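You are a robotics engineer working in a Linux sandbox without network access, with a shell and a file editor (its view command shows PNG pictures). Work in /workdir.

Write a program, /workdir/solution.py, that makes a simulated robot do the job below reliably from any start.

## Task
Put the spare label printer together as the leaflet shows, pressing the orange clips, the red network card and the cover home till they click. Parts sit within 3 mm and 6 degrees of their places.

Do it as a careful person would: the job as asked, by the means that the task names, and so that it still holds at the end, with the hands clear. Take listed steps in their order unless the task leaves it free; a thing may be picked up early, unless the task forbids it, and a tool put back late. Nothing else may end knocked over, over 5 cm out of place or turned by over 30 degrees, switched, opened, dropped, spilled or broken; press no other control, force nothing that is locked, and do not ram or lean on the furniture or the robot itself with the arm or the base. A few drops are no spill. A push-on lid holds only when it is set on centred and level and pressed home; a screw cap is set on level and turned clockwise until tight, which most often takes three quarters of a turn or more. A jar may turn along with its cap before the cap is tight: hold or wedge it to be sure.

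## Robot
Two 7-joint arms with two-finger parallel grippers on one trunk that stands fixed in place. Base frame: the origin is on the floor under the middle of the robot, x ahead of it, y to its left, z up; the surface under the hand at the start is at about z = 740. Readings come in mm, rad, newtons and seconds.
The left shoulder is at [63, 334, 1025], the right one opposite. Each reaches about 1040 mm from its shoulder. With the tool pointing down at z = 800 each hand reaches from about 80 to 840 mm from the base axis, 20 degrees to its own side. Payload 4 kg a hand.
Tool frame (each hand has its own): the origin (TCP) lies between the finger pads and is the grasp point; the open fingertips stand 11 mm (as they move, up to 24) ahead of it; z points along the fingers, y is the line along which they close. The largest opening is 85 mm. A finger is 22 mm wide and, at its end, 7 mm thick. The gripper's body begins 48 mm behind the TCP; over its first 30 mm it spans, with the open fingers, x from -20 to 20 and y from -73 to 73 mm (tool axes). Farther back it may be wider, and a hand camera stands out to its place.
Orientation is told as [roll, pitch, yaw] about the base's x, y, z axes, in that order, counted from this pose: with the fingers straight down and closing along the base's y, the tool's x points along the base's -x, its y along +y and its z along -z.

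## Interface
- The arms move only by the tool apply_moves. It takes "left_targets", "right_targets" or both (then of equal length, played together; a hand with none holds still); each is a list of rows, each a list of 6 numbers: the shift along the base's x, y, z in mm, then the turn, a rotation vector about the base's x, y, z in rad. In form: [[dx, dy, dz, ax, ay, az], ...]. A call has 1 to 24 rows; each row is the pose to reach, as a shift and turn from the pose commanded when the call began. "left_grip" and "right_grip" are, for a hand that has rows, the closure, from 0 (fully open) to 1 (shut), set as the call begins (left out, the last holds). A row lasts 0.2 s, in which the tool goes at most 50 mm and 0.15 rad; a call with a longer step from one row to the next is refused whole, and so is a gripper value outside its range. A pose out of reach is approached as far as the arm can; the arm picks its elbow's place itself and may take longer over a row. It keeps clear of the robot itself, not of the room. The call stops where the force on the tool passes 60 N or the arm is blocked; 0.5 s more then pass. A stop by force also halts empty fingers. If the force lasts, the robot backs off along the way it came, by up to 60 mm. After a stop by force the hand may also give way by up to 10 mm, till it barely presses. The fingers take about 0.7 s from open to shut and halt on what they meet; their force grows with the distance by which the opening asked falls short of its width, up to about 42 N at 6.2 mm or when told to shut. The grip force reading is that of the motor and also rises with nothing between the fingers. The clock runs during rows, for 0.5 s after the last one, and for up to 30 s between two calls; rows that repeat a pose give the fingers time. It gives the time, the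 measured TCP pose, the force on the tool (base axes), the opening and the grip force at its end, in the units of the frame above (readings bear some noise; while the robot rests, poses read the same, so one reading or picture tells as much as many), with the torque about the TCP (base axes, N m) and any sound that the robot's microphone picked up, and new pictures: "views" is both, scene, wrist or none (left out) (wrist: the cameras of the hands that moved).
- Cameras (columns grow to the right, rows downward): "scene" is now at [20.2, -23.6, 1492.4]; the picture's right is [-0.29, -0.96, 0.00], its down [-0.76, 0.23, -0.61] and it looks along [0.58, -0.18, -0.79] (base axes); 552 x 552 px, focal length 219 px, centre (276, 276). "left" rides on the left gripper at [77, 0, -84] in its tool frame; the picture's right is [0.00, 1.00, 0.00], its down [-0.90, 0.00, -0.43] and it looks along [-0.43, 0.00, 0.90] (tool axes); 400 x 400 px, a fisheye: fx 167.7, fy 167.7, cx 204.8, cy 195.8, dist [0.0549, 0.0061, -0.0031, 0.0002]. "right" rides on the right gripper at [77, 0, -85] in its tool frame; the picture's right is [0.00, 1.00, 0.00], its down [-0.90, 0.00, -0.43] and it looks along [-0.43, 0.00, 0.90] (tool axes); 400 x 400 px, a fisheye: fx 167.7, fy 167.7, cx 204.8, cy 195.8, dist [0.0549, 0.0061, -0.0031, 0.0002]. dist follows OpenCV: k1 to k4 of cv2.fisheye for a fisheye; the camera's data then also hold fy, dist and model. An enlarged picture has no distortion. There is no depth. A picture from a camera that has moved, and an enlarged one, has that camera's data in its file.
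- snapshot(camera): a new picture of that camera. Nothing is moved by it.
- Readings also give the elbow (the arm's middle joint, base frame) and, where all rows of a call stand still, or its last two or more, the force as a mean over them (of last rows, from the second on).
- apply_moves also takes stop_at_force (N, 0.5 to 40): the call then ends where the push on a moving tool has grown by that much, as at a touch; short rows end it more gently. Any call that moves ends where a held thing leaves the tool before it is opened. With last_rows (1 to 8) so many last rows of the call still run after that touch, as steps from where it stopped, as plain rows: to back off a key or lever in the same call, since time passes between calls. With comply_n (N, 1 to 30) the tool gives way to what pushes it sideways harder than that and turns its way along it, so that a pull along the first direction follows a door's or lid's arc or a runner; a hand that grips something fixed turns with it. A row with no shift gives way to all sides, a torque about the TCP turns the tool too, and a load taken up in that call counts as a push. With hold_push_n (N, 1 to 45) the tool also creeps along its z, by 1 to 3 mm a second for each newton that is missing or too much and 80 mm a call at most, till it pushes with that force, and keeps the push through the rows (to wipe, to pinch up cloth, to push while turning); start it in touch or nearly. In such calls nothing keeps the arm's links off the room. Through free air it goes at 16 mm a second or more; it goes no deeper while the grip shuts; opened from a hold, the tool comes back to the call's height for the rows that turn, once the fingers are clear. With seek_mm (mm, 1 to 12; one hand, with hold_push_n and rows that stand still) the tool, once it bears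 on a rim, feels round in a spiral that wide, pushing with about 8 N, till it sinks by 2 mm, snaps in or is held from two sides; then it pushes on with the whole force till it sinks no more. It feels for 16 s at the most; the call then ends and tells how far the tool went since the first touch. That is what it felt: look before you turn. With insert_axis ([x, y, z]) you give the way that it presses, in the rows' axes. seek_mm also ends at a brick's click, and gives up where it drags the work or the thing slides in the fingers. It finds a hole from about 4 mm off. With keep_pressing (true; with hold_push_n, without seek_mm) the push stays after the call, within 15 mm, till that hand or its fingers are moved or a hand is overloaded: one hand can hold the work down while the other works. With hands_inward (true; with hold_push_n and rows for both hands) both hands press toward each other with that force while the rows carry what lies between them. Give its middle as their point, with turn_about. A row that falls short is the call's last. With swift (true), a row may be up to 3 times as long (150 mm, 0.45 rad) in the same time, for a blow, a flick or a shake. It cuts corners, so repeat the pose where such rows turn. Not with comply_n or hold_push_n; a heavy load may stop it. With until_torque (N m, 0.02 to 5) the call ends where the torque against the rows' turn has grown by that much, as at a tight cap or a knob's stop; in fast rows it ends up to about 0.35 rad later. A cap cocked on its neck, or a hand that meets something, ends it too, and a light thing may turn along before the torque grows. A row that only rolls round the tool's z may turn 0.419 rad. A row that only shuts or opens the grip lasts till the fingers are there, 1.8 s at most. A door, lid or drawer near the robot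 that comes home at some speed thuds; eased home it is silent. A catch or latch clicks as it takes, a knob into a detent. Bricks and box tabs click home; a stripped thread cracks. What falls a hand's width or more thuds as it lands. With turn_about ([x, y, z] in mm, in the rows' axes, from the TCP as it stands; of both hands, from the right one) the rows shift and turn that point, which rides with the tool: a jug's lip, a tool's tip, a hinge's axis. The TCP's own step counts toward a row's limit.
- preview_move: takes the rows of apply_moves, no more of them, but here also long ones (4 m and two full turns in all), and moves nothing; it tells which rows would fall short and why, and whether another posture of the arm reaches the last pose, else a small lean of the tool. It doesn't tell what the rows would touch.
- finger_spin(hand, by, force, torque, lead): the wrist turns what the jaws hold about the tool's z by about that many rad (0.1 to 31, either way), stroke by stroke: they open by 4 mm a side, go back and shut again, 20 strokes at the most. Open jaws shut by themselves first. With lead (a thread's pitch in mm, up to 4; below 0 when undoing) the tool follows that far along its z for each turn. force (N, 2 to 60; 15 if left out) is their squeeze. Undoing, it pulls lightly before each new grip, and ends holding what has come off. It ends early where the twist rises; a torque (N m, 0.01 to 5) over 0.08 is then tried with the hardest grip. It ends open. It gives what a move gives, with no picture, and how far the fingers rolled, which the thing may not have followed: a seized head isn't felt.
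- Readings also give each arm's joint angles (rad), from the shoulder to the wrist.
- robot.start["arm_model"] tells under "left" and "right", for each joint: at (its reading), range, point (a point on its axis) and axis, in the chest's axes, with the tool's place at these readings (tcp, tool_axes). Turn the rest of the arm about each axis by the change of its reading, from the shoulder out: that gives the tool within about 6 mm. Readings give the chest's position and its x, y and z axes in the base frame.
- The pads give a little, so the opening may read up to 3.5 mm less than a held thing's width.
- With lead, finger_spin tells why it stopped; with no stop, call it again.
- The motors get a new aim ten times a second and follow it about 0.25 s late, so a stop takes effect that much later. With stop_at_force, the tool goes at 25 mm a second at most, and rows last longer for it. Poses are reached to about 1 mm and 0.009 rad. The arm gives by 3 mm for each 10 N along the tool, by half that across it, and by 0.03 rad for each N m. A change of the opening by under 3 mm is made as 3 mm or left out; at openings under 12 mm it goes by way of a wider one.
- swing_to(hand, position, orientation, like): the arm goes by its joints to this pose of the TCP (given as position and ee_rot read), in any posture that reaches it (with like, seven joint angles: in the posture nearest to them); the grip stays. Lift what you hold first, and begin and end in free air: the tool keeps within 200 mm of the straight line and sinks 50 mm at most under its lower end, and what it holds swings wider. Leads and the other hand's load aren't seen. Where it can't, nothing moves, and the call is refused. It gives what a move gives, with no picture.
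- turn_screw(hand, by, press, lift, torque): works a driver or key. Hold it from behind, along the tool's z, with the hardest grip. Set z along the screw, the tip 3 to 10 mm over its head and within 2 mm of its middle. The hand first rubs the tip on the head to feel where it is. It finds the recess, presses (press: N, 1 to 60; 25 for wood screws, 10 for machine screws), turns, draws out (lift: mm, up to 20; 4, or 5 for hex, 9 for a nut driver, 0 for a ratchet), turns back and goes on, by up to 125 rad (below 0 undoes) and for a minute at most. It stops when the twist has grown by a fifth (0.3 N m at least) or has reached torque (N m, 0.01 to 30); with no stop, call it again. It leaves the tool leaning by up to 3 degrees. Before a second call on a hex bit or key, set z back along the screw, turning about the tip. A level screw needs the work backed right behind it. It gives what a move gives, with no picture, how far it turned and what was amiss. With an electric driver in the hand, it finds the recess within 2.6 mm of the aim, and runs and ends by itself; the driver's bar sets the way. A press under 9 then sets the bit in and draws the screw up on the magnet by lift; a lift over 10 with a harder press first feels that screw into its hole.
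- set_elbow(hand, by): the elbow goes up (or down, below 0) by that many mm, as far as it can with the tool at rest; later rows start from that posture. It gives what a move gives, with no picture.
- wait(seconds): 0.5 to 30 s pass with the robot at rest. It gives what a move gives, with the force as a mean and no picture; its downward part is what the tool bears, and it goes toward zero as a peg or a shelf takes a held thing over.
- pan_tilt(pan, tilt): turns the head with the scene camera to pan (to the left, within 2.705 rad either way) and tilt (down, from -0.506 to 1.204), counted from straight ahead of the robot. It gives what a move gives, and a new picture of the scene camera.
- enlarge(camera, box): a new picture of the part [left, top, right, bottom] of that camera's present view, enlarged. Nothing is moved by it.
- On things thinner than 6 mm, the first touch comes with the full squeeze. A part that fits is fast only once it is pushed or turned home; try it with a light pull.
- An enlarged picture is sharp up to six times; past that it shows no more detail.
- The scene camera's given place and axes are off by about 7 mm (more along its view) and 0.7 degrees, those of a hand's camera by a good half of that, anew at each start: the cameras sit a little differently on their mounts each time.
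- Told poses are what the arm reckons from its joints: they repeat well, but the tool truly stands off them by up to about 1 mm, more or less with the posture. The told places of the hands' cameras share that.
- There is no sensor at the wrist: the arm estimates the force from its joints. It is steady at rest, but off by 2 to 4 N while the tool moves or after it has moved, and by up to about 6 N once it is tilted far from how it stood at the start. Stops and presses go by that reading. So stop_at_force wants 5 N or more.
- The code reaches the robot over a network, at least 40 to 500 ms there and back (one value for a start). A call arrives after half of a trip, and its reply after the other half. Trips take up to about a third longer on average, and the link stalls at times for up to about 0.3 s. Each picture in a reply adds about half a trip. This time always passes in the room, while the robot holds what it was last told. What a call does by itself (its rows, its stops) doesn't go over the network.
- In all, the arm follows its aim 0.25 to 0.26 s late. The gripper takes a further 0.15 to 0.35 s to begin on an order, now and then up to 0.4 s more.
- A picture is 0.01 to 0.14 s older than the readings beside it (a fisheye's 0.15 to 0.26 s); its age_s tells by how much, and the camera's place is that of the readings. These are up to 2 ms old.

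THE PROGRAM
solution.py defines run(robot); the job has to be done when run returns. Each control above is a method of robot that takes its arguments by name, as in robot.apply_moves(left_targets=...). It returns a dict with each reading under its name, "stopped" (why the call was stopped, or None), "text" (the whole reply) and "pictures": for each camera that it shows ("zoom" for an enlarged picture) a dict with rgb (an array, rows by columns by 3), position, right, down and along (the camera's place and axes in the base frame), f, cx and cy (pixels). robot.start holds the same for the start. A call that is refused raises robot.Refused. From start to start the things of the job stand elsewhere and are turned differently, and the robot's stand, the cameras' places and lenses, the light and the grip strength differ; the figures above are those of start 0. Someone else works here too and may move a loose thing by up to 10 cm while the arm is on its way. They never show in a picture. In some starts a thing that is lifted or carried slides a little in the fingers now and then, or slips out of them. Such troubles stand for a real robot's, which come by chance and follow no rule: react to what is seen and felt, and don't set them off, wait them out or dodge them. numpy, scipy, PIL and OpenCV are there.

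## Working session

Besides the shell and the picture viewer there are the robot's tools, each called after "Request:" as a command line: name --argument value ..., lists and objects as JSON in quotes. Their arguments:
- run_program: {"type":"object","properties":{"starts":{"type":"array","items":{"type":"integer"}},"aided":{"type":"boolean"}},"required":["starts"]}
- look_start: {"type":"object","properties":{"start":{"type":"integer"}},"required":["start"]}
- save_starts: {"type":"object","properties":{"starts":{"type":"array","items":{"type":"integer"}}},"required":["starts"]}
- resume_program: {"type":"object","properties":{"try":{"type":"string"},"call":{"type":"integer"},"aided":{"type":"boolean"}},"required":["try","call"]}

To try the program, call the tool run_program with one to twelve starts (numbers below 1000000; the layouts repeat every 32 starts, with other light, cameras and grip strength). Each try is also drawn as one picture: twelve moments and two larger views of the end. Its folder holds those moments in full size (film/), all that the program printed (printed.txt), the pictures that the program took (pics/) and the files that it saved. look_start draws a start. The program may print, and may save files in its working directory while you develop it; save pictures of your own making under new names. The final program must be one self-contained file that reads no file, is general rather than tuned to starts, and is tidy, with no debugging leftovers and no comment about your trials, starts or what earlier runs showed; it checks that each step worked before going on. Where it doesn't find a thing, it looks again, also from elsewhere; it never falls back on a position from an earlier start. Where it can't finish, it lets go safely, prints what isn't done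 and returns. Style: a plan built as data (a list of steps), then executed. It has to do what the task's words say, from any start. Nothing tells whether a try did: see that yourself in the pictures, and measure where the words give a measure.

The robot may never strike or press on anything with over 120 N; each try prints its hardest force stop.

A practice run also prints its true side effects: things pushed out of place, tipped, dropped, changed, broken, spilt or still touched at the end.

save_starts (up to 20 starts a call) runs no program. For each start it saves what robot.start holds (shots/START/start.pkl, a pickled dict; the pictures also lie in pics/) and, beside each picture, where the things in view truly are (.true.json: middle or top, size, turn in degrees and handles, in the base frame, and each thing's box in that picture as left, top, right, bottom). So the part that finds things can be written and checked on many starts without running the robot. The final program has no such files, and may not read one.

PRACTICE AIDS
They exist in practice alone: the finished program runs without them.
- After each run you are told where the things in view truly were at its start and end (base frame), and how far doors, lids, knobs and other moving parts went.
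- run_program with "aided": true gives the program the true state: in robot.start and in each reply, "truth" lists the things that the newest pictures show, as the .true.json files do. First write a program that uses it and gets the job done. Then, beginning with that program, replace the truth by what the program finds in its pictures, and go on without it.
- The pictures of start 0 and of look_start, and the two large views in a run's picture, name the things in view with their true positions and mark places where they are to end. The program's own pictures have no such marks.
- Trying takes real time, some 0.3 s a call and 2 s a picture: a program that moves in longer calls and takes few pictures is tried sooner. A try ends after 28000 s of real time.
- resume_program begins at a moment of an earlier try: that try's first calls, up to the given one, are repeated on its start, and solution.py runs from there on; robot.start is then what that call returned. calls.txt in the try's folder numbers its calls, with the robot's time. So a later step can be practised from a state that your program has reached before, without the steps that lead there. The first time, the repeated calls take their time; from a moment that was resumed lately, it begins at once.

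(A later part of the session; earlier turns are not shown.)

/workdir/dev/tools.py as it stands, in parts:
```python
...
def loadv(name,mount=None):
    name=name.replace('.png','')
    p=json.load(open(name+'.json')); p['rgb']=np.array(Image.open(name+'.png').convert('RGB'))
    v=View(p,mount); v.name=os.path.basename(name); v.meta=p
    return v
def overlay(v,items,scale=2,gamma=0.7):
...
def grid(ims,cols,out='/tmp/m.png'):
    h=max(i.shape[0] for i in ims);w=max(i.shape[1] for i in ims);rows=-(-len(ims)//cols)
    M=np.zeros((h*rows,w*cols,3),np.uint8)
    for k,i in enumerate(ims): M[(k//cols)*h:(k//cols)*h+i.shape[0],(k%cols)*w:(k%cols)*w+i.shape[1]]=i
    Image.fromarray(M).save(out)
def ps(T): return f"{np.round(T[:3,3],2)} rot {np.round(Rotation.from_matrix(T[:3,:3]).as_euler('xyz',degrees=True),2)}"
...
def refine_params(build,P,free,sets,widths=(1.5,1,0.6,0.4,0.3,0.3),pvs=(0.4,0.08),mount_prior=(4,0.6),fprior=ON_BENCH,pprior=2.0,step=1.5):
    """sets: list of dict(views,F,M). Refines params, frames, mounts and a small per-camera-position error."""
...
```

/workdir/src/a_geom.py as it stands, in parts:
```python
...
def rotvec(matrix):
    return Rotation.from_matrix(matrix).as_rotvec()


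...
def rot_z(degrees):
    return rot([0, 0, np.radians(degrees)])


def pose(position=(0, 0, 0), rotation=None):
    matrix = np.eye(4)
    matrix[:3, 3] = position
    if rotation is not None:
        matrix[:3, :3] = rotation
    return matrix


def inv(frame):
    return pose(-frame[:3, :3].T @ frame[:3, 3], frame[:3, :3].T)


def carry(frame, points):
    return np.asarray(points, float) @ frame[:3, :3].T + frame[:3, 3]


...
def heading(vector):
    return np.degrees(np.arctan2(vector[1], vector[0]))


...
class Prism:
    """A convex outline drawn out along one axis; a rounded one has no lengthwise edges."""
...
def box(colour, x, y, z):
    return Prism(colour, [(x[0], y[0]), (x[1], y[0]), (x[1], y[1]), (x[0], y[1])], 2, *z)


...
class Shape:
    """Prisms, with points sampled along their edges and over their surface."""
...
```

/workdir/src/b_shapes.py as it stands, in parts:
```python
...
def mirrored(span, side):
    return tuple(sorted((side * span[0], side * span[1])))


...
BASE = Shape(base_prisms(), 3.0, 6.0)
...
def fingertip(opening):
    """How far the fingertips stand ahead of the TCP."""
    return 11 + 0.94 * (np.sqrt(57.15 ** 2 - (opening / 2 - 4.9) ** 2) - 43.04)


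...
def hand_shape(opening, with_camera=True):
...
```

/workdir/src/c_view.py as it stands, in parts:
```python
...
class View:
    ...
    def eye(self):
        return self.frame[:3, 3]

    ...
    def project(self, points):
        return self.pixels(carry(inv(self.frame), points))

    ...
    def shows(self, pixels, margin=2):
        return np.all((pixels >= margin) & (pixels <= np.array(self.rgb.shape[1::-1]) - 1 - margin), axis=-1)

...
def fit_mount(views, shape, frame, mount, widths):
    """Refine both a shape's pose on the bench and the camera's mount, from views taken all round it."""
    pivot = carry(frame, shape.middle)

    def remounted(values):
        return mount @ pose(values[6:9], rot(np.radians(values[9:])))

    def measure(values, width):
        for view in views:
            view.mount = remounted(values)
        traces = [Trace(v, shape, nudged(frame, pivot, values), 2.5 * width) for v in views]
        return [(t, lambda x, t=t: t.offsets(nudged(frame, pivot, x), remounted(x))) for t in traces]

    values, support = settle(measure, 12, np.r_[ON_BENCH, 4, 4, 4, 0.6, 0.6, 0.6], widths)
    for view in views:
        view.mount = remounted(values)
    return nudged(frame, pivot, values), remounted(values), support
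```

Request:
run_program --starts '[4,5,6,7,8,9,10,11,12,13,14,15]' --aided true

```text
start 4: the program ran to its end; ended at 96 s after 64 calls; force stops 0; side effects: none; picture: runs/013_start4/film.png
truly, at the start (base frame, mm): spare printer base middle [692.0, -316.0, 767.0], turned -83.0 degrees; platen roller middle [609.0, -116.0, 757.0], turned 7.0 degrees; print head middle [665.0, -38.0, 759.0], turned -174.0 degrees; peel bar middle [603.0, 88.0, 754.0], turned 97.0 degrees; narrow label roll middle [784.0, -97.0, 777.0], turned 7.0 degrees; roll guide middle [390.0, 0.0, 767.0], turned 142.0 degrees; roll guide middle [705.0, 78.0, 767.0], turned -60.0 degrees; battery pack middle [411.0, -629.0, 768.0], turned -163.0 degrees; bearing clip middle [477.0, -161.0, 748.0], turned -124.0 degrees; bearing clip middle [624.0, -473.0, 748.0], turned 77.0 degrees; network card middle [453.0, -74.0, 746.0], turned 159.0 degrees; spare printer cover middle [675.0, -625.0, 771.0], turned -71.0 degrees; thumb nut middle [565.0, 178.0, 748.0], turned 90.0 degrees; thumb nut middle [565.0, 238.0, 748.0], turned 90.0 degrees; thumb nut middle [623.0, 178.0, 748.0], turned 90.0 degrees; thumb nut middle [623.0, 238.0, 748.0], turned 90.0 degrees
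truly, at the end (base frame, mm): spare printer base middle [692.0, -316.0, 767.0], turned -83.0 degrees; platen roller middle [609.0, -116.0, 757.0], turned 7.0 degrees; print head middle [665.0, -38.0, 759.0], turned -174.0 degrees; peel bar middle [603.0, 88.0, 754.0], turned 97.0 degrees; narrow label roll middle [784.0, -97.0, 777.0], turned 7.0 degrees; roll guide middle [390.0, 0.0, 767.0], turned 142.0 degrees; roll guide middle [705.0, 78.0, 767.0], turned -60.0 degrees; battery pack middle [411.0, -629.0, 768.0], turned -163.0 degrees; bearing clip middle [477.0, -161.0, 748.0], turned -124.0 degrees; bearing clip middle [624.0, -473.0, 748.0], turned 77.0 degrees; network card middle [453.0, -74.0, 746.0], turned 159.0 degrees; spare printer cover middle [675.0, -625.0, 771.0], turned -71.0 degrees; thumb nut middle [565.0, 238.0, 748.0], turned 90.0 degrees; thumb nut middle [623.0, 238.0, 748.0], turned 90.0 degrees; thumb nut middle [565.0, 178.0, 748.0], turned 90.0 degrees; guide rail middle [690.0, 355.0, 756.0], turned 0.0 degrees
50.5 93.2
20.3 95.2

start 5: the program ran to its end; ended at 87 s after 64 calls; force stops 0; side effects: none; picture: runs/013_start5/film.png
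truly, at the start (base frame, mm): spare printer base middle [637.0, -326.0, 767.0], turned -87.0 degrees; platen roller middle [574.0, -124.0, 757.0], turned -2.0 degrees; print head middle [402.0, -332.0, 751.0], turned 124.0 degrees; peel bar middle [446.0, -99.0, 754.0], turned 134.0 degrees; narrow label roll middle [749.0, -133.0, 777.0], turned -2.0 degrees; roll guide middle [802.0, -9.0, 767.0], turned 111.0 degrees; roll guide middle [689.0, 2.0, 767.0], turned 172.0 degrees; battery pack middle [532.0, -537.0, 768.0], turned -156.0 degrees; bearing clip middle [418.0, -613.0, 748.0], turned -87.0 degrees; bearing clip middle [479.0, -367.0, 748.0], turned -108.0 degrees; network card middle [862.0, -69.0, 746.0], turned -22.0 degrees; spare printer cover middle [677.0, -557.0, 771.0], turned -104.0 degrees; thumb nut middle [515.0, 178.0, 748.0], turned 90.0 degrees; thumb nut middle [573.0, 178.0, 748.0], turned 90.0 degrees; thumb nut middle [515.0, 238.0, 748.0], turned 90.0 degrees
truly, at the end (base frame, mm): spare printer base middle [637.0, -326.0, 767.0], turned -87.0 degrees; platen roller middle [574.0, -124.0, 757.0], turned -2.0 degrees; print head middle [402.0, -332.0, 751.0], turned 124.0 degrees; peel bar middle [446.0, -99.0, 754.0], turned 134.0 degrees; narrow label roll middle [749.0, -133.0, 777.0], turned -2.0 degrees; roll guide middle [802.0, -9.0, 767.0], turned 111.0 degrees; roll guide middle [689.0, 2.0, 767.0], turned 172.0 degrees; battery pack middle [532.0, -537.0, 768.0], turned -156.0 degrees; bearing clip middle [418.0, -613.0, 748.0], turned -87.0 degrees; bearing clip middle [479.0, -367.0, 748.0], turned -108.0 degrees; network card middle [862.0, -69.0, 746.0], turned -22.0 degrees; spare printer cover middle [677.0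, -557.0, 771.0], turned -104.0 degrees; thumb nut middle [515.0, 238.0, 748.0], turned 90.0 degrees; guide rail middle [640.0, 355.0, 756.0], turned 0.0 degrees; thumb nut middle [573.0, 238.0, 748.0], turned 90.0 degrees; guide rail middle [640.0, 303.0, 756.0], turned 0.0 degrees
50.5 85.3
20.5 87.0

start 6: the program ran to its end; ended at 94 s after 64 calls; force stops 0; side effects: none; picture: runs/013_start6/film.png
truly, at the start (base frame, mm): spare printer base middle [608.0, -343.0, 767.0], turned -161.0 degrees; platen roller middle [529.0, -102.0, 757.0], turned 0.0 degrees; print head middle [597.0, -65.0, 759.0], turned 108.0 degrees; peel bar middle [562.0, 49.0, 754.0], turned -125.0 degrees; narrow label roll middle [705.0, -105.0, 777.0], turned 0.0 degrees; roll guide middle [641.0, 103.0, 767.0], turned -174.0 degrees; roll guide middle [800.0, -67.0, 767.0], turned 48.0 degrees; battery pack middle [472.0, -525.0, 768.0], turned 15.0 degrees; bearing clip middle [533.0, -593.0, 748.0], turned 138.0 degrees; bearing clip middle [405.0, -321.0, 748.0], turned 53.0 degrees; network card middle [794.0, 23.0, 746.0], turned -160.0 degrees; spare printer cover middle [687.0, -608.0, 771.0], turned 3.0 degrees; thumb nut middle [515.0, 178.0, 748.0], turned 90.0 degrees; thumb nut middle [573.0, 178.0, 748.0], turned 90.0 degrees; parts board middle [630.0, -105.0, 746.0], turned -90.0 degrees; thumb nut middle [515.0, 238.0, 748.0], turned 90.0 degrees
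truly, at the end (base frame, mm): spare printer base middle [608.0, -343.0, 767.0], turned -161.0 degrees; platen roller middle [529.0, -102.0, 757.0], turned 0.0 degrees; print head middle [597.0, -65.0, 759.0], turned 108.0 degrees; peel bar middle [562.0, 49.0, 754.0], turned -125.0 degrees; narrow label roll middle [705.0, -105.0, 777.0], turned 0.0 degrees; roll guide middle [641.0, 103.0, 767.0], turned -174.0 degrees; roll guide middle [800.0, -67.0, 767.0], turned 48.0 degrees; battery pack middle [472.0, -525.0, 768.0], turned 15.0 degrees; bearing clip middle [533.0, -593.0, 748.0], turned 138.0 degrees; bearing clip middle [405.0, -321.0, 748.0], turned 53.0 degrees; network card middle [794.0, 23.0, 746.0], turned -160.0 degrees; spare printer cover middle [687.0, -608.0, 771.0], turned 3.0 degrees; thumb nut middle [515.0, 238.0, 748.0], turned 90.0 degrees; guide rail middle [640.0, 355.0, 756.0], turned 0.0 degrees; thumb nut middle [573.0, 238.0, 748.0], turned 90.0 degrees; guide rail middle [640.0, 303.0, 756.0], turned 0.0 degrees
50.4 91.8
20.0 93.7

start 7: the program ran to its end; ended at 96 s after 64 calls; force stops 0; side effects: none; picture: runs/013_start7/film.png
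truly, at the start (base frame, mm): spare printer base middle [627.0, -354.0, 767.0], turned -89.0 degrees; platen roller middle [536.0, -47.0, 757.0], turned -5.0 degrees; print head middle [370.0, -327.0, 751.0], turned 9.0 degrees; peel bar middle [664.0, 86.0, 754.0], turned -49.0 degrees; narrow label roll middle [711.0, -65.0, 777.0], turned -5.0 degrees; roll guide middle [313.0, -15.0, 767.0], turned 120.0 degrees; roll guide middle [478.0, 92.0, 767.0], turned 154.0 degrees; battery pack middle [420.0, -546.0, 768.0], turned -8.0 degrees; bearing clip middle [427.0, -193.0, 748.0], turned 159.0 degrees; bearing clip middle [465.0, -431.0, 748.0], turned 159.0 degrees; network card middle [827.0, 70.0, 746.0], turned 118.0 degrees; spare printer cover middle [659.0, -675.0, 771.0], turned -161.0 degrees; thumb nut middle [515.0, 178.0, 748.0], turned 90.0 degrees; thumb nut middle [573.0, 178.0, 748.0], turned 90.0 degrees; thumb nut middle [515.0, 238.0, 748.0], turned 90.0 degrees; parts board middle [636.0, -59.0, 746.0], turned -95.0 degrees
truly, at the end (base frame, mm): spare printer base middle [627.0, -354.0, 767.0], turned -89.0 degrees; platen roller middle [536.0, -47.0, 757.0], turned -5.0 degrees; print head middle [370.0, -327.0, 751.0], turned 9.0 degrees; peel bar middle [664.0, 86.0, 754.0], turned -49.0 degrees; narrow label roll middle [711.0, -65.0, 777.0], turned -5.0 degrees; roll guide middle [313.0, -15.0, 767.0], turned 120.0 degrees; roll guide middle [478.0, 92.0, 767.0], turned 154.0 degrees; battery pack middle [420.0, -546.0, 768.0], turned -8.0 degrees; bearing clip middle [427.0, -193.0, 748.0], turned 159.0 degrees; bearing clip middle [465.0, -431.0, 748.0], turned 159.0 degrees; network card middle [827.0, 70.0, 746.0], turned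 118.0 degrees; spare printer cover middle [659.0, -675.0, 771.0], turned -161.0 degrees; thumb nut middle [515.0, 238.0, 748.0], turned 90.0 degrees; guide rail middle [640.0, 355.0, 756.0], turned 0.0 degrees; thumb nut middle [573.0, 238.0, 748.0], turned 90.0 degrees; guide rail middle [640.0, 303.0, 756.0], turned 0.0 degrees
50.4 93.1
20.4 95.3

start 8: the program ran to its end; ended at 85 s after 64 calls; force stops 0; side effects: none; picture: runs/013_start8/film.png
truly, at the start (base frame, mm): spare printer base middle [659.0, -316.0, 767.0], turned -3.0 degrees; platen roller middle [552.0, -95.0, 757.0], turned -4.0 degrees; print head middle [685.0, -14.0, 757.0], turned -99.0 degrees; peel bar middle [462.0, -139.0, 754.0], turned 124.0 degrees; narrow label roll middle [727.0, -109.0, 777.0], turned -4.0 degrees; roll guide middle [294.0, -36.0, 767.0], turned 174.0 degrees; roll guide middle [494.0, 43.0, 767.0], turned -163.0 degrees; battery pack middle [462.0, -315.0, 768.0], turned -12.0 degrees; bearing clip middle [522.0, -436.0, 748.0], turned 144.0 degrees; bearing clip middle [534.0, -343.0, 748.0], turned 173.0 degrees; network card middle [713.0, 111.0, 746.0], turned 26.0 degrees; spare printer cover middle [532.0, -697.0, 771.0], turned 113.0 degrees; thumb nut middle [515.0, 178.0, 748.0], turned 90.0 degrees; thumb nut middle [573.0, 178.0, 748.0], turned 90.0 degrees; thumb nut middle [515.0, 238.0, 748.0], turned 90.0 degrees
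truly, at the end (base frame, mm): spare printer base middle [659.0, -316.0, 767.0], turned -3.0 degrees; platen roller middle [552.0, -95.0, 757.0], turned -4.0 degrees; print head middle [685.0, -14.0, 757.0], turned -99.0 degrees; peel bar middle [462.0, -139.0, 754.0], turned 124.0 degrees; narrow label roll middle [727.0, -109.0, 777.0], turned -4.0 degrees; roll guide middle [294.0, -36.0, 767.0], turned 174.0 degrees; roll guide middle [494.0, 43.0, 767.0], turned -163.0 degrees; battery pack middle [462.0, -315.0, 768.0], turned -12.0 degrees; bearing clip middle [522.0, -436.0, 748.0], turned 144.0 degrees; bearing clip middle [534.0, -343.0, 748.0], turned 173.0 degrees; network card middle [713.0, 111.0, 746.0], turned 26.0 degrees; spare printer cover middle [532.0, -697.0, 771.0], turned 113.0 degrees; thumb nut middle [515.0, 238.0, 748.0], turned 90.0 degrees; guide rail middle [640.0, 355.0, 756.0], turned 0.0 degrees; thumb nut middle [573.0, 238.0, 748.0], turned 90.0 degrees; guide rail middle [640.0, 303.0, 756.0], turned 0.0 degrees
50.5 83.2
20.5 85.0

start 9: the program ran to its end; ended at 80 s after 64 calls; force stops 0; side effects: none; picture: runs/013_start9/film.png
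truly, at the start (base frame, mm): spare printer base middle [579.0, -298.0, 767.0], turned -91.0 degrees; platen roller middle [559.0, -100.0, 757.0], turned 6.0 degrees; print head middle [447.0, -94.0, 751.0], turned 175.0 degrees; peel bar middle [471.0, -14.0, 754.0], turned -34.0 degrees; narrow label roll middle [734.0, -83.0, 777.0], turned 6.0 degrees; roll guide middle [377.0, 115.0, 767.0], turned 72.0 degrees; roll guide middle [889.0, -24.0, 767.0], turned 15.0 degrees; battery pack middle [330.0, -396.0, 768.0], turned 153.0 degrees; bearing clip middle [462.0, -574.0, 748.0], turned -132.0 degrees; bearing clip middle [402.0, -361.0, 748.0], turned 113.0 degrees; network card middle [773.0, 123.0, 746.0], turned -55.0 degrees; spare printer cover middle [619.0, -585.0, 771.0], turned -127.0 degrees; thumb nut middle [515.0, 178.0, 748.0], turned 90.0 degrees; thumb nut middle [573.0, 178.0, 748.0], turned 90.0 degrees; thumb nut middle [515.0, 238.0, 748.0], turned 90.0 degrees; parts board middle [660.0, -92.0, 746.0], turned -84.0 degrees
truly, at the end (base frame, mm): spare printer base middle [579.0, -298.0, 767.0], turned -91.0 degrees; platen roller middle [559.0, -100.0, 757.0], turned 6.0 degrees; print head middle [447.0, -94.0, 751.0], turned 175.0 degrees; peel bar middle [471.0, -14.0, 754.0], turned -34.0 degrees; narrow label roll middle [734.0, -83.0, 777.0], turned 6.0 degrees; roll guide middle [377.0, 115.0, 767.0], turned 72.0 degrees; roll guide middle [889.0, -24.0, 767.0], turned 15.0 degrees; battery pack middle [330.0, -396.0, 768.0], turned 153.0 degrees; bearing clip middle [462.0, -574.0, 748.0], turned -132.0 degrees; bearing clip middle [402.0, -361.0, 748.0], turned 113.0 degrees; network card middle [773.0, 123.0, 746.0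], turned -55.0 degrees; spare printer cover middle [619.0, -585.0, 771.0], turned -127.0 degrees; thumb nut middle [515.0, 238.0, 748.0], turned 90.0 degrees; guide rail middle [640.0, 355.0, 756.0], turned 0.0 degrees; thumb nut middle [573.0, 238.0, 748.0], turned 90.0 degrees; guide rail middle [640.0, 303.0, 756.0], turned 0.0 degrees
50.5 78.1
20.3 79.8

start 10: the program ran to its end; ended at 79 s after 64 calls; force stops 0; side effects: none; picture: runs/013_start10/film.png
truly, at the start (base frame, mm): spare printer base middle [583.0, -340.0, 767.0], turned -93.0 degrees; platen roller middle [557.0, -140.0, 757.0], turned 20.0 degrees; print head middle [437.0, -139.0, 751.0], turned -51.0 degrees; peel bar middle [427.0, 153.0, 754.0], turned 84.0 degrees; narrow label roll middle [723.0, -83.0, 777.0], turned 20.0 degrees; roll guide middle [625.0, 75.0, 767.0], turned 7.0 degrees; roll guide middle [550.0, 96.0, 767.0], turned 132.0 degrees; battery pack middle [762.0, -327.0, 768.0], turned 179.0 degrees; bearing clip middle [412.0, -414.0, 748.0], turned 86.0 degrees; bearing clip middle [399.0, -272.0, 748.0], turned 121.0 degrees; network card middle [417.0, 62.0, 746.0], turned -29.0 degrees; spare printer cover middle [621.0, -718.0, 771.0], turned -51.0 degrees; thumb nut middle [515.0, 178.0, 748.0], turned 90.0 degrees; thumb nut middle [573.0, 178.0, 748.0], turned 90.0 degrees; parts board middle [653.0, -108.0, 746.0], turned -70.0 degrees; thumb nut middle [515.0, 238.0, 748.0], turned 90.0 degrees
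truly, at the end (base frame, mm): spare printer base middle [583.0, -340.0, 767.0], turned -93.0 degrees; platen roller middle [557.0, -140.0, 757.0], turned 20.0 degrees; print head middle [437.0, -139.0, 751.0], turned -51.0 degrees; peel bar middle [427.0, 153.0, 754.0], turned 84.0 degrees; narrow label roll middle [723.0, -83.0, 777.0], turned 20.0 degrees; roll guide middle [625.0, 75.0, 767.0], turned 7.0 degrees; roll guide middle [550.0, 96.0, 767.0], turned 132.0 degrees; battery pack middle [762.0, -327.0, 768.0], turned 179.0 degrees; bearing clip middle [412.0, -414.0, 748.0], turned 86.0 degrees; bearing clip middle [399.0, -272.0, 748.0], turned 121.0 degrees; network card middle [417.0, 62.0, 746.0], turned -29.0 degrees; spare printer cover middle [621.0, -718.0, 771.0], turned -51.0 degrees; thumb nut middle [515.0, 238.0, 748.0], turned 90.0 degrees; guide rail middle [640.0, 355.0, 756.0], turned 0.0 degrees; thumb nut middle [573.0, 238.0, 748.0], turned 90.0 degrees; guide rail middle [640.0, 303.0, 756.0], turned 0.0 degrees
50.4 77.5
20.4 79.1

start 11: the program ran to its end; ended at 85 s after 64 calls; force stops 0; side effects: none; picture: runs/013_start11/film.png
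truly, at the start (base frame, mm): spare printer base middle [601.0, -320.0, 767.0], turned -90.0 degrees; platen roller middle [529.0, -103.0, 757.0], turned 0.0 degrees; print head middle [683.0, -186.0, 759.0], turned 18.0 degrees; peel bar middle [440.0, 70.0, 754.0], turned -99.0 degrees; narrow label roll middle [705.0, -105.0, 777.0], turned 0.0 degrees; roll guide middle [629.0, 46.0, 767.0], turned -108.0 degrees; roll guide middle [770.0, 61.0, 767.0], turned -10.0 degrees; battery pack middle [495.0, -481.0, 768.0], turned -19.0 degrees; bearing clip middle [558.0, -446.0, 748.0], turned -42.0 degrees; bearing clip middle [409.0, -306.0, 748.0], turned -143.0 degrees; network card middle [504.0, 51.0, 746.0], turned 77.0 degrees; spare printer cover middle [652.0, -586.0, 771.0], turned 174.0 degrees; thumb nut middle [515.0, 178.0, 748.0], turned 90.0 degrees; thumb nut middle [573.0, 178.0, 748.0], turned 90.0 degrees; thumb nut middle [515.0, 238.0, 748.0], turned 90.0 degrees; thumb nut middle [573.0, 238.0, 748.0], turned 90.0 degrees
truly, at the end (base frame, mm): spare printer base middle [601.0, -320.0, 767.0], turned -90.0 degrees; platen roller middle [529.0, -103.0, 757.0], turned 0.0 degrees; print head middle [683.0, -186.0, 759.0], turned 18.0 degrees; peel bar middle [440.0, 70.0, 754.0], turned -99.0 degrees; narrow label roll middle [705.0, -105.0, 777.0], turned 0.0 degrees; roll guide middle [629.0, 46.0, 767.0], turned -108.0 degrees; roll guide middle [770.0, 61.0, 767.0], turned -10.0 degrees; battery pack middle [495.0, -481.0, 768.0], turned -19.0 degrees; bearing clip middle [558.0, -446.0, 748.0], turned -42.0 degrees; bearing clip middle [409.0, -306.0, 748.0], turned -143.0 degrees; network card middle [504.0, 51.0, 746.0],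 turned 77.0 degrees; spare printer cover middle [652.0, -586.0, 771.0], turned 174.0 degrees; thumb nut middle [515.0, 238.0, 748.0], turned 90.0 degrees; guide rail middle [640.0, 355.0, 756.0], turned 0.0 degrees; thumb nut middle [573.0, 238.0, 748.0], turned 90.0 degrees; guide rail middle [640.0, 303.0, 756.0], turned 0.0 degrees
50.3 83.2
20.4 84.8

start 12: the program ran to its end; ended at 79 s after 64 calls; force stops 0; side effects: none; picture: runs/013_start12/film.png
truly, at the start (base frame, mm): spare printer base middle [513.0, -357.0, 767.0], turned -1.0 degrees; platen roller middle [529.0, -103.0, 757.0], turned 0.0 degrees; print head middle [607.0, -65.0, 759.0], turned -4.0 degrees; peel bar middle [383.0, -219.0, 754.0], turned 177.0 degrees; narrow label roll middle [705.0, -105.0, 777.0], turned 0.0 degrees; roll guide middle [692.0, -232.0, 767.0], turned 108.0 degrees; roll guide middle [405.0, 21.0, 767.0], turned -146.0 degrees; battery pack middle [387.0, -493.0, 768.0], turned -171.0 degrees; bearing clip middle [434.0, -580.0, 748.0], turned -122.0 degrees; bearing clip middle [718.0, -362.0, 748.0], turned -52.0 degrees; network card middle [683.0, 70.0, 746.0], turned -155.0 degrees; spare printer cover middle [616.0, -653.0, 771.0], turned -168.0 degrees; thumb nut middle [515.0, 178.0, 748.0], turned 90.0 degrees; thumb nut middle [573.0, 178.0, 748.0], turned 90.0 degrees; thumb nut middle [515.0, 238.0, 748.0], turned 90.0 degrees; parts board middle [630.0, -105.0, 746.0], turned -90.0 degrees
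truly, at the end (base frame, mm): spare printer base middle [513.0, -357.0, 767.0], turned -1.0 degrees; platen roller middle [529.0, -103.0, 757.0], turned 0.0 degrees; print head middle [607.0, -65.0, 759.0], turned -4.0 degrees; peel bar middle [383.0, -219.0, 754.0], turned 177.0 degrees; narrow label roll middle [705.0, -105.0, 777.0], turned 0.0 degrees; roll guide middle [692.0, -232.0, 767.0], turned 108.0 degrees; roll guide middle [405.0, 21.0, 767.0], turned -146.0 degrees; battery pack middle [387.0, -493.0, 768.0], turned -171.0 degrees; bearing clip middle [434.0, -580.0, 748.0], turned -122.0 degrees; bearing clip middle [718.0, -362.0, 748.0], turned -52.0 degrees; network card middle [683.0, 70.0, 746.0], turned -155.0 degrees; spare printer cover middle [616.0, -653.0, 771.0], turned -168.0 degrees; thumb nut middle [515.0, 238.0, 748.0], turned 90.0 degrees; guide rail middle [640.0, 355.0, 756.0], turned 0.0 degrees; thumb nut middle [573.0, 238.0, 748.0], turned 90.0 degrees; guide rail middle [640.0, 303.0, 756.0], turned 0.0 degrees
50.4 76.9
20.4 78.5

start 13: the program ran to its end; ended at 89 s after 64 calls; force stops 0; side effects: none; picture: runs/013_start13/film.png
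truly, at the start (base frame, mm): spare printer base middle [653.0, -484.0, 767.0], turned -75.0 degrees; platen roller middle [536.0, -196.0, 757.0], turned -2.0 degrees; print head middle [442.0, -325.0, 751.0], turned 14.0 degrees; peel bar middle [330.0, -282.0, 754.0], turned 167.0 degrees; narrow label roll middle [712.0, -203.0, 777.0], turned -2.0 degrees; roll guide middle [375.0, -147.0, 767.0], turned -167.0 degrees; roll guide middle [615.0, 30.0, 767.0], turned -110.0 degrees; battery pack middle [391.0, -536.0, 768.0], turned 121.0 degrees; bearing clip middle [310.0, -493.0, 748.0], turned 161.0 degrees; bearing clip middle [474.0, -532.0, 748.0], turned -163.0 degrees; network card middle [715.0, -328.0, 746.0], turned 103.0 degrees; spare printer cover middle [719.0, -755.0, 771.0], turned -6.0 degrees; thumb nut middle [515.0, 78.0, 748.0], turned 90.0 degrees; thumb nut middle [573.0, 78.0, 748.0], turned 90.0 degrees; parts board middle [637.0, -201.0, 746.0], turned -92.0 degrees; thumb nut middle [515.0, 138.0, 748.0], turned 90.0 degrees
truly, at the end (base frame, mm): spare printer base middle [653.0, -484.0, 767.0], turned -75.0 degrees; platen roller middle [536.0, -196.0, 757.0], turned -2.0 degrees; print head middle [442.0, -325.0, 751.0], turned 14.0 degrees; peel bar middle [330.0, -282.0, 754.0], turned 167.0 degrees; narrow label roll middle [712.0, -203.0, 777.0], turned -2.0 degrees; roll guide middle [375.0, -147.0, 767.0], turned -167.0 degrees; roll guide middle [615.0, 30.0, 767.0], turned -110.0 degrees; battery pack middle [391.0, -536.0, 768.0], turned 121.0 degrees; bearing clip middle [310.0, -493.0, 748.0], turned 161.0 degrees; bearing clip middle [474.0, -532.0, 748.0], turned -163.0 degrees; network card middle [715.0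, -328.0, 746.0], turned 103.0 degrees; spare printer cover middle [719.0, -755.0, 771.0], turned -6.0 degrees; guide rail middle [640.0, 255.0, 756.0], turned 0.0 degrees; parts board middle [637.0, -201.0, 746.0], turned -92.0 degrees; thumb nut middle [515.0, 138.0, 748.0], turned 90.0 degrees; guide rail middle [640.0, 203.0, 756.0], turned 0.0 degrees
50.4 86.8
20.4 88.4

start 14: the program ran to its end; ended at 89 s after 64 calls; force stops 0; side effects: none; picture: runs/013_start14/film.png
truly, at the start (base frame, mm): spare printer base middle [602.0, -375.0, 767.0], turned 101.0 degrees; platen roller middle [541.0, -138.0, 757.0], turned 8.0 degrees; print head middle [468.0, 67.0, 751.0], turned 125.0 degrees; peel bar middle [383.0, -41.0, 754.0], turned -26.0 degrees; narrow label roll middle [715.0, -117.0, 777.0], turned 8.0 degrees; roll guide middle [691.0, 22.0, 767.0], turned 115.0 degrees; roll guide middle [591.0, 72.0, 767.0], turned -113.0 degrees; battery pack middle [446.0, -249.0, 768.0], turned -162.0 degrees; bearing clip middle [430.0, -407.0, 748.0], turned -175.0 degrees; bearing clip middle [541.0, -510.0, 748.0], turned -149.0 degrees; network card middle [358.0, -183.0, 746.0], turned 96.0 degrees; spare printer cover middle [679.0, -677.0, 771.0], turned -22.0 degrees; thumb nut middle [515.0, 178.0, 748.0], turned 90.0 degrees; thumb nut middle [573.0, 178.0, 748.0], turned 90.0 degrees; parts board middle [641.0, -127.0, 746.0], turned -82.0 degrees; thumb nut middle [515.0, 238.0, 748.0], turned 90.0 degrees
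truly, at the end (base frame, mm): spare printer base middle [602.0, -375.0, 767.0], turned 101.0 degrees; platen roller middle [541.0, -138.0, 757.0], turned 8.0 degrees; print head middle [468.0, 67.0, 751.0], turned 125.0 degrees; peel bar middle [383.0, -41.0, 754.0], turned -26.0 degrees; narrow label roll middle [715.0, -117.0, 777.0], turned 8.0 degrees; roll guide middle [691.0, 22.0, 767.0], turned 115.0 degrees; roll guide middle [591.0, 72.0, 767.0], turned -113.0 degrees; battery pack middle [446.0, -249.0, 768.0], turned -162.0 degrees; bearing clip middle [430.0, -407.0, 748.0], turned -175.0 degrees; bearing clip middle [541.0, -510.0, 748.0], turned -149.0 degrees; network card middle [358.0, -183.0, 746.0], turned 96.0 degrees; spare printer cover middle [679.0, -677.0, 771.0], turned -22.0 degrees; thumb nut middle [515.0, 238.0, 748.0], turned 90.0 degrees; guide rail middle [640.0, 355.0, 756.0], turned 0.0 degrees; thumb nut middle [573.0, 238.0, 748.0], turned 90.0 degrees; guide rail middle [640.0, 303.0, 756.0], turned 0.0 degrees
50.0 87.4
20.0 89.1

start 15: the program ran to its end; ended at 82 s after 64 calls; force stops 0; side effects: none; picture: runs/013_start15/film.png
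truly, at the start (base frame, mm): spare printer base middle [668.0, -303.0, 767.0], turned -99.0 degrees; platen roller middle [609.0, -82.0, 757.0], turned -2.0 degrees; print head middle [892.0, -24.0, 751.0], turned -5.0 degrees; peel bar middle [440.0, 96.0, 754.0], turned 136.0 degrees; narrow label roll middle [785.0, -89.0, 777.0], turned -2.0 degrees; roll guide middle [811.0, 44.0, 767.0], turned -63.0 degrees; roll guide middle [519.0, -20.0, 767.0], turned -145.0 degrees; battery pack middle [587.0, -515.0, 768.0], turned 163.0 degrees; bearing clip middle [559.0, -647.0, 748.0], turned -41.0 degrees; bearing clip middle [479.0, -511.0, 748.0], turned -10.0 degrees; network card middle [735.0, 134.0, 746.0], turned 133.0 degrees; spare printer cover middle [736.0, -550.0, 771.0], turned -170.0 degrees; thumb nut middle [615.0, 178.0, 748.0], turned 90.0 degrees; thumb nut middle [673.0, 178.0, 748.0], turned 90.0 degrees; thumb nut middle [615.0, 238.0, 748.0], turned 90.0 degrees; thumb nut middle [673.0, 238.0, 748.0], turned 90.0 degrees
truly, at the end (base frame, mm): spare printer base middle [668.0, -303.0, 767.0], turned -99.0 degrees; platen roller middle [609.0, -82.0, 757.0], turned -2.0 degrees; print head middle [892.0, -24.0, 751.0], turned -5.0 degrees; peel bar middle [440.0, 96.0, 754.0], turned 136.0 degrees; narrow label roll middle [785.0, -89.0, 777.0], turned -2.0 degrees; roll guide middle [811.0, 44.0, 767.0], turned -63.0 degrees; roll guide middle [519.0, -20.0, 767.0], turned -145.0 degrees; battery pack middle [587.0, -515.0, 768.0], turned 163.0 degrees; bearing clip middle [559.0, -647.0, 748.0], turned -41.0 degrees; bearing clip middle [479.0, -511.0, 748.0], turned -10.0 degrees; network card middle [735.0, 134.0, 746.0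], turned 133.0 degrees; spare printer cover middle [736.0, -550.0, 771.0], turned -170.0 degrees; thumb nut middle [615.0, 238.0, 748.0], turned 90.0 degrees; thumb nut middle [615.0, 178.0, 748.0], turned 90.0 degrees; thumb nut middle [673.0, 238.0, 748.0], turned 90.0 degrees; guide rail middle [740.0, 355.0, 756.0], turned 0.0 degrees
50.4 80.8
20.4 82.3
```

```bash
cd /workdir && mkdir -p data && for s in $(seq 0 15); do d=$(ls -d runs/01[23]_start$s); ln -sfn ../$d data/$s; done && cat >> dev/tools.py <<'EOF'
import pickle
NAMES={'spare printer base':'base','platen roller':'roller','print head':'head','peel bar':'bar','narrow label roll':'roll','roll guide':'guide','battery pack':'battery','bearing clip':'clip','network card':'card','spare printer cover':'cover','parts board':'board'}
def truth_of(s):
    out=[]
    for t in json.load(open(f'/workdir/data/{s}/truth.json')):
        if not any(o['name']==t['name'] and np.linalg.norm(np.subtract(o['centre'],t['centre']))<5 for o in out): out.append(t)
    return out
def dataset(s,pat='s*',mount=None):
    if mount is None and os.path.exists(f'/workdir/data/cal{s}.pkl'): mount=pickle.load(open(f'/workdir/data/cal{s}.pkl','rb'))['M']
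    V=[]
    for f in sorted(glob.glob(f'/workdir/data/{s}/{pat}.png')):
        if not os.path.exists(f[:-4]+'.json'): continue
        v=loadv(f,mount); v.tool=np.array(v.meta['tool']); v.screens=[(hand_shape(85,False),v.tool)]; V.append(v)
    return V
EOF
cat > /tmp/cal.py <<'EOF'
exec(open('dev/tools.py').read())
for s in range(16):
    t0=time.time()
    T=truth_of(s); b=next(t for t in T if t['name']=='spare printer base')
    F=pose([*b['centre'][:2],740],rot_z(b['yaw']))
    V=dataset(s,'b?',np.eye(4))
    F1,M,sup=fit_mount(V,BASE,F,np.eye(4),(4,3,2,1,0.5,0.4))
    S=[v for v in dataset(s,'s*',M) if v.shows(v.project(carry(F,BASE.skin[::20]))).mean()>0.4]
    F2,M2,sup2=fit_mount(V+S,BASE,F1,M,(1,0.5,0.4))
    pickle.dump(dict(M=M2,F=F2),open(f'data/cal{s}.pkl','wb'))
    print(s,np.round(F2[:3,3]-F[:3,3],1),round(sup,2),round(sup2,2),len(S),ps(M),'|',np.round(M2[:3,3]-M[:3,3],2),round(time.time()-t0,1))
print([ (t['name'],t['centre'],t['size'],t['yaw']) for t in truth_of(0) if t['name'] not in NAMES and 'nut' not in t['name']])
for s in range(16): print(s,[(t['centre'],t['yaw']) for t in truth_of(s) if 'leaf' in t['name']])
EOF
python3 /tmp/cal.py
```

```text
0 [-0.2 -1.1 -0. ] 0.68 0.53 8 [ 0.05 -1.34  4.55] rot [ 0.11 -0.15  0.87] | [0.58 0.31 0.02] 1.0
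1 [-0.3 -0.7  0. ] 0.66 0.63 7 [3.48 0.07 1.72] rot [ 0.24  0.18 -0.07] | [ 0.22 -0.62 -0.28] 0.9
2 [ 1.1 -1.3  0. ] 0.67 0.54 7 [-4.97 -3.67 11.22] rot [ 0.12  0.62 -1.25] | [-0.82 -0.07 -0.13] 0.8
3 [-1.3 -0.7  0. ] 0.66 0.62 6 [ 1.88 -5.05  7.47] rot [ 0.09 -0.22  0.29] | [-0.11  0.08 -0.34] 0.9
4 [-0.1  1.8 -0. ] 0.61 0.46 6 [-2.71  1.55 -1.69] rot [ 0.26 -0.62  0.61] | [-2.17  0.84 -0.07] 0.9
5 [-0.3 -0.2  0. ] 0.54 0.52 8 [ 0.73 -1.17 -1.92] rot [0.06 0.37 0.13] | [ 0.26 -0.64 -0.11] 1.0
6 [0.  0.1 0. ] 0.65 0.65 5 [-1.9   0.71  7.6 ] rot [-0.06 -0.11  0.36] | [-0.36  0.11  0.14] 0.9
7 [ 1.2 -0.7  0. ] 0.64 0.61 7 [ 4.68 -4.58 -3.78] rot [-0.07  0.4  -0.26] | [ 0.42 -0.26 -0.19] 0.9
8 [-0.6  1.1  0. ] 0.7 0.67 7 [-2.17 -4.85  4.47] rot [-0.78 -0.28  0.86] | [-0.85 -0.04  0.  ] 0.9
9 [ 1.8 -0.4  0. ] 0.64 0.49 9 [4.56 1.93 2.83] rot [ 0.45 -0.8   0.96] | [1.05 0.11 0.07] 1.0
10 [ 1.2 -1.3  0. ] 0.65 0.64 7 [-1.73 -2.98  1.3 ] rot [ 0.01  0.11 -0.3 ] | [0.51 0.45 0.08] 0.9
11 [ 1.6 -0.6  0. ] 0.7 0.67 7 [-2.02 -3.56  1.5 ] rot [-0.34 -0.    0.05] | [-0.37 -0.56 -0.19] 0.9
12 [ 0.3 -1.5  0. ] 0.64 0.45 9 [-1.17 -1.69  3.  ] rot [-0.11  0.11 -0.75] | [ 0.21 -0.9   0.16] 0.8
13 [ 0.2 -1.2  0. ] 0.66 0.63 7 [-0.6  -2.9  -4.06] rot [ 0.38  0.26 -0.67] | [ 0.79 -0.44 -0.11] 0.7
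14 [-0.6 -0.   0. ] 0.66 0.64 7 [-1.54 -1.87  2.33] rot [ 0.29 -0.07  0.15] | [ 0.5  -0.66 -0.  ] 0.8
15 [0.7 0.2 0. ] 0.66 0.63 6 [ 3.01  5.43 -1.4 ] rot [ 0.4  -0.2  -0.33] | [-0.33 -0.23 -0.23] 0.9
[('guide rail', [640.0, 355.0, 756.0], [330.0, 21.0, 32.0], 0.0), ('guide rail', [640.0, 303.0, 756.0], [330.0, 21.0, 32.0], 0.0), ('leaflet', [907.0, -301.0, 873.0], [420.0, 193.0, 265.0], -91.0)]
0 [([907.0, -301.0, 873.0], -91.0)]
1 [([919.0, -320.0, 873.0], -90.0)]
2 [([919.0, -320.0, 873.0], -90.0)]
3 [([915.0, -387.0, 873.0], -90.0)]
4 [([969.0, -320.0, 873.0], -90.0)]
5 [([916.0, -339.0, 873.0], -90.0)]
6 [([906.0, -351.0, 873.0], -88.0)]
7 [([914.0, -363.0, 873.0], -90.0)]
8 [([901.0, -307.0, 873.0], -89.0)]
9 [([919.0, -320.0, 873.0], -90.0)]
10 [([919.0, -320.0, 873.0], -90.0)]
11 [([919.0, -320.0, 873.0], -90.0)]
12 [([919.0, -320.0, 873.0], -90.0)]
13 [([908.0, -346.0, 873.0], -88.0)]
14 [([919.0, -320.0, 873.0], -90.0)]
15 [([1002.0, -355.0, 873.0], -93.0)]
```

```bash
cd /workdir && sed -i 's/np.r_\[ON_BENCH, 4, 4, 4, 0.6, 0.6, 0.6\]/np.r_[ON_BENCH, 4, 4, 8, 0.6, 0.6, 0.6]/' src/c_view.py && cat > /tmp/cal.py <<'EOF'
exec(open('dev/tools.py').read())
for s in range(16):
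    t0=time.time()
    T=truth_of(s); b=next(t for t in T if t['name']=='spare printer base')
    F=pose([*b['centre'][:2],740],rot_z(b['yaw']))
    V=dataset(s,'b?',np.eye(4))
    S=[v for v in dataset(s,'s*',np.eye(4)) if v.shows(v.project(carry(F,BASE.skin[::20]))).mean()>0.4]
    F2,M2,sup2=fit_mount(V+S,BASE,F,np.eye(4),(6,4,3,2,1.5,1,0.7,0.5,0.4))
    pickle.dump(dict(M=M2,F=F2),open(f'data/cal{s}.pkl','wb'))
    print(s,np.round(F2[:3,3]-F[:3,3],1),round((heading(F2[:3,0])-b['yaw']+180)%360-180,2),round(sup2,2),len(S),ps(M2),round(time.time()-t0,1))
ims=[]
for s in (0,2,7):
    for v in dataset(s,'[fg]*'):
        if v.name in('f20','f21'): continue
        op={'g50':50.4,'g20':20.4}.get(v.name,85.1); v.screens=[]
        ims.append(overlay(v,[(hand_shape(op,False),v.tool)],1,0.5))
grid(ims,4)
EOF
python3 /tmp/cal.py
```

```text
0 [-0.1 -1.1  0. ] 0.17 0.65 8 [-1.17 -1.28  4.38] rot [0.11 0.31 0.02] 1.4
1 [-0.3 -0.7  0. ] 0.16 0.63 7 [ 3.7  -0.55  1.44] rot [0.06 0.05 0.27] 1.3
2 [ 1.2 -1.3  0. ] -0.17 0.66 8 [-4.3  -3.61 11.29] rot [ 0.15  0.28 -0.36] 1.4
3 [-1.3 -0.7  0. ] 0.31 0.62 7 [ 1.77 -4.97  7.15] rot [ 0.09 -0.14  0.05] 1.4
4 [0.1 1.7 0. ] 0.22 0.58 6 [-4.05  0.69 -2.  ] rot [ 0.02 -0.09 -0.39] 1.2
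5 [-0.3 -0.2  0. ] 0.4 0.52 8 [ 0.98 -1.81 -2.03] rot [-0.1   0.3   0.12] 1.3
6 [0.  0.1 0. ] -0.24 0.65 5 [-2.26  0.82  7.75] rot [-0.02  0.02  0.19] 1.2
7 [ 1.2 -0.7  0. ] 0.08 0.61 7 [ 5.09 -4.83 -3.97] rot [-0.15  0.2   0.25] 1.3
8 [-0.6  1.1  0. ] 0.15 0.67 7 [-3.02 -4.89  4.48] rot [-0.8   0.03  0.38] 1.3
9 [ 1.8 -0.4  0. ] -0.07 0.63 8 [3.76 1.45 2.9 ] rot [ 0.37 -0.39 -0.08] 1.3
10 [ 1.2 -1.3  0. ] -0.33 0.64 7 [-1.22 -2.53  1.38] rot [ 0.13 -0.03 -0.2 ] 1.3
11 [ 1.6 -0.6  0. ] 0.01 0.66 7 [-2.39 -4.11  1.31] rot [-0.47  0.09 -0.02] 1.3
12 [ 0.3 -1.4 -0. ] -0.23 0.6 9 [-0.42 -2.1   3.48] rot [-0.17 -0.3   0.42] 1.6
13 [ 0.2 -1.2  0. ] -0.07 0.63 6 [ 0.19 -3.35 -4.17] rot [ 0.26 -0.03 -0.16] 1.2
14 [-0.6 -0.   0. ] 0.08 0.64 7 [-1.04 -2.53  2.32] rot [ 0.13 -0.15 -0.08] 1.3
15 [0.7 0.2 0. ] -0.24 0.63 6 [ 2.68  5.2  -1.63] rot [ 0.32 -0.07 -0.59] 1.3
```

View /tmp/m.png

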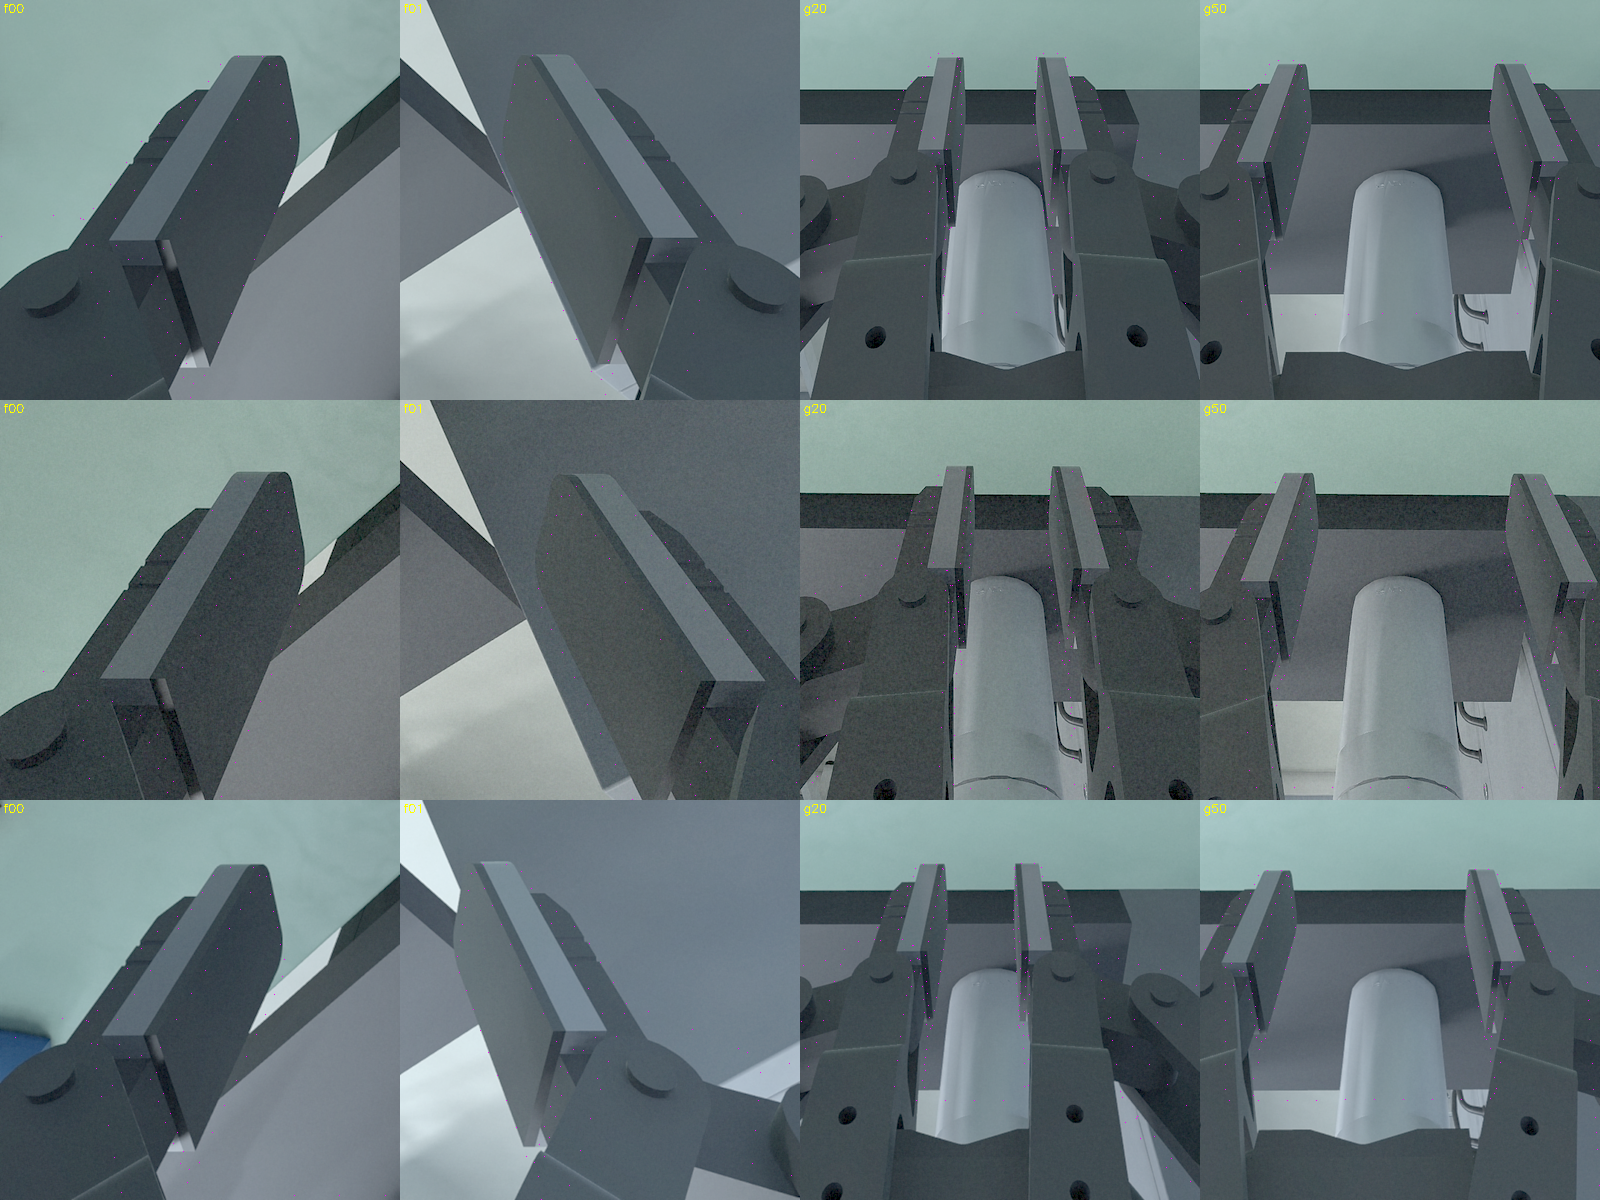

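```bash
cd /workdir && cat > /tmp/pad.py <<'EOF'
exec(open('dev/tools.py').read())
def build(P):
    out=[]
    w,r,tip=P['w'],P['r'],P['tip']
    arc=[(w-r+r*np.cos(a),tip-r+r*np.sin(a)) for a in np.radians([0,22.5,45,67.5,90])]
    outline=arc+[(-x,z) for x,z in arc[::-1]]
    for side in(-1,1):
        y=mirrored((P['inner'],P['inner']+P['t']),side)
        out+=[box('pad',(-w,w),y,(P['back'],tip-r)),Prism('pad',outline,1,*y,rounded=True)]
    return out
res={}
for pat,op in(('f*',85.1),('g50',50.4),('g20',20.4)):
    sets=[]
    for s in range(16):
        V=dataset(s,pat)
        for v in V:
            v.told=inv(v.tool)@v.told; v.screens=[]
        M=res.get(s,V[0].mount)
        sets.append(dict(views=V,F=np.eye(4),M=M,M0=M,fprior=np.full(6,1e-3)))
    P=dict(w=11,r=4,tip=fingertip(op),back=fingertip(op)-37.5,inner=op/2,t=7.5)
    if pat!='f*': P.update(w=Pf['w'],r=Pf['r'])
    import io,contextlib
    buf=io.StringIO()
    with contextlib.redirect_stdout(buf):
        P=refine_params(build,P,['tip','back','inner','t']+(['w','r'] if pat=='f*' else []),sets,widths=(1.5,1,0.6,0.4,0.25,0.2),pvs=(0.01,0.002),mount_prior=(0.5,0.03) if pat=='f*' else (0.01,0.001),step=0.7)
    print(pat,fingertip(op),buf.getvalue().split('\n')[5:7])
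    if pat=='f*':
        Pf=P
        for k,s in enumerate(sets): res[k]=s['M']
        D=np.array([np.r_[(inv(s['M0'])@s['M'])[:3,3],np.degrees(rotvec((inv(s['M0'])@s['M'])[:3,:3]))] for s in sets]); print(D.round(2)); print(D.mean(0).round(2),D.std(0).round(2))
        S=Shape(build(P),0.7,50)
        grid([overlay(v,[(S,np.eye(4))],2,0.5) for v in sets[2]['views'][:2]],2)
EOF
python3 /tmp/pad.py
```

```text
f* 10.958027670494001 ['0.2 support 0.457', 'tip=15.83, back=-24.36, inner=43.46, t=4.99, w=12.49, r=8.60']
[[-1.22 -0.63 -0.27  0.   -0.    0.01]
 [-0.15 -1.04 -0.55  0.01 -0.   -0.02]
 [-1.21  0.27 -0.41 -0.   -0.02 -0.01]
 [-0.45 -1.41  0.6   0.01 -0.    0.  ]
 [ 0.47  0.23  0.95  0.   -0.01  0.  ]
 [-0.13 -0.62 -0.18  0.01 -0.   -0.01]
 [-1.12 -0.14 -0.64 -0.   -0.01  0.01]
 [ 0.2   0.26 -0.02 -0.   -0.   -0.02]
 [ 0.75 -0.77  0.22  0.01 -0.01 -0.01]
 [-0.34 -0.29 -1.48 -0.01 -0.01 -0.01]
 [-0.33 -0.14 -0.55 -0.01 -0.01 -0.01]
 [-1.02 -0.04  0.4   0.   -0.01 -0.  ]
 [-0.76 -0.29 -0.52 -0.   -0.01 -0.02]
 [-1.52 -0.21 -0.46 -0.   -0.    0.02]
 [-0.45 -0.86 -0.09  0.01 -0.01 -0.01]
 [ 0.74 -0.24 -0.11  0.   -0.   -0.03]]
[-0.41 -0.37 -0.2   0.   -0.01 -0.01] [0.69 0.47 0.55 0.01 0.   0.01]
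g50 20.760156988937695 ['0.2 support 0.392', 'tip=25.80, back=-11.95, inner=25.80, t=5.60']
g20 24.031889780703647 ['0.2 support 0.392', 'tip=28.51, back=-10.84, inner=10.25, t=6.36']
```

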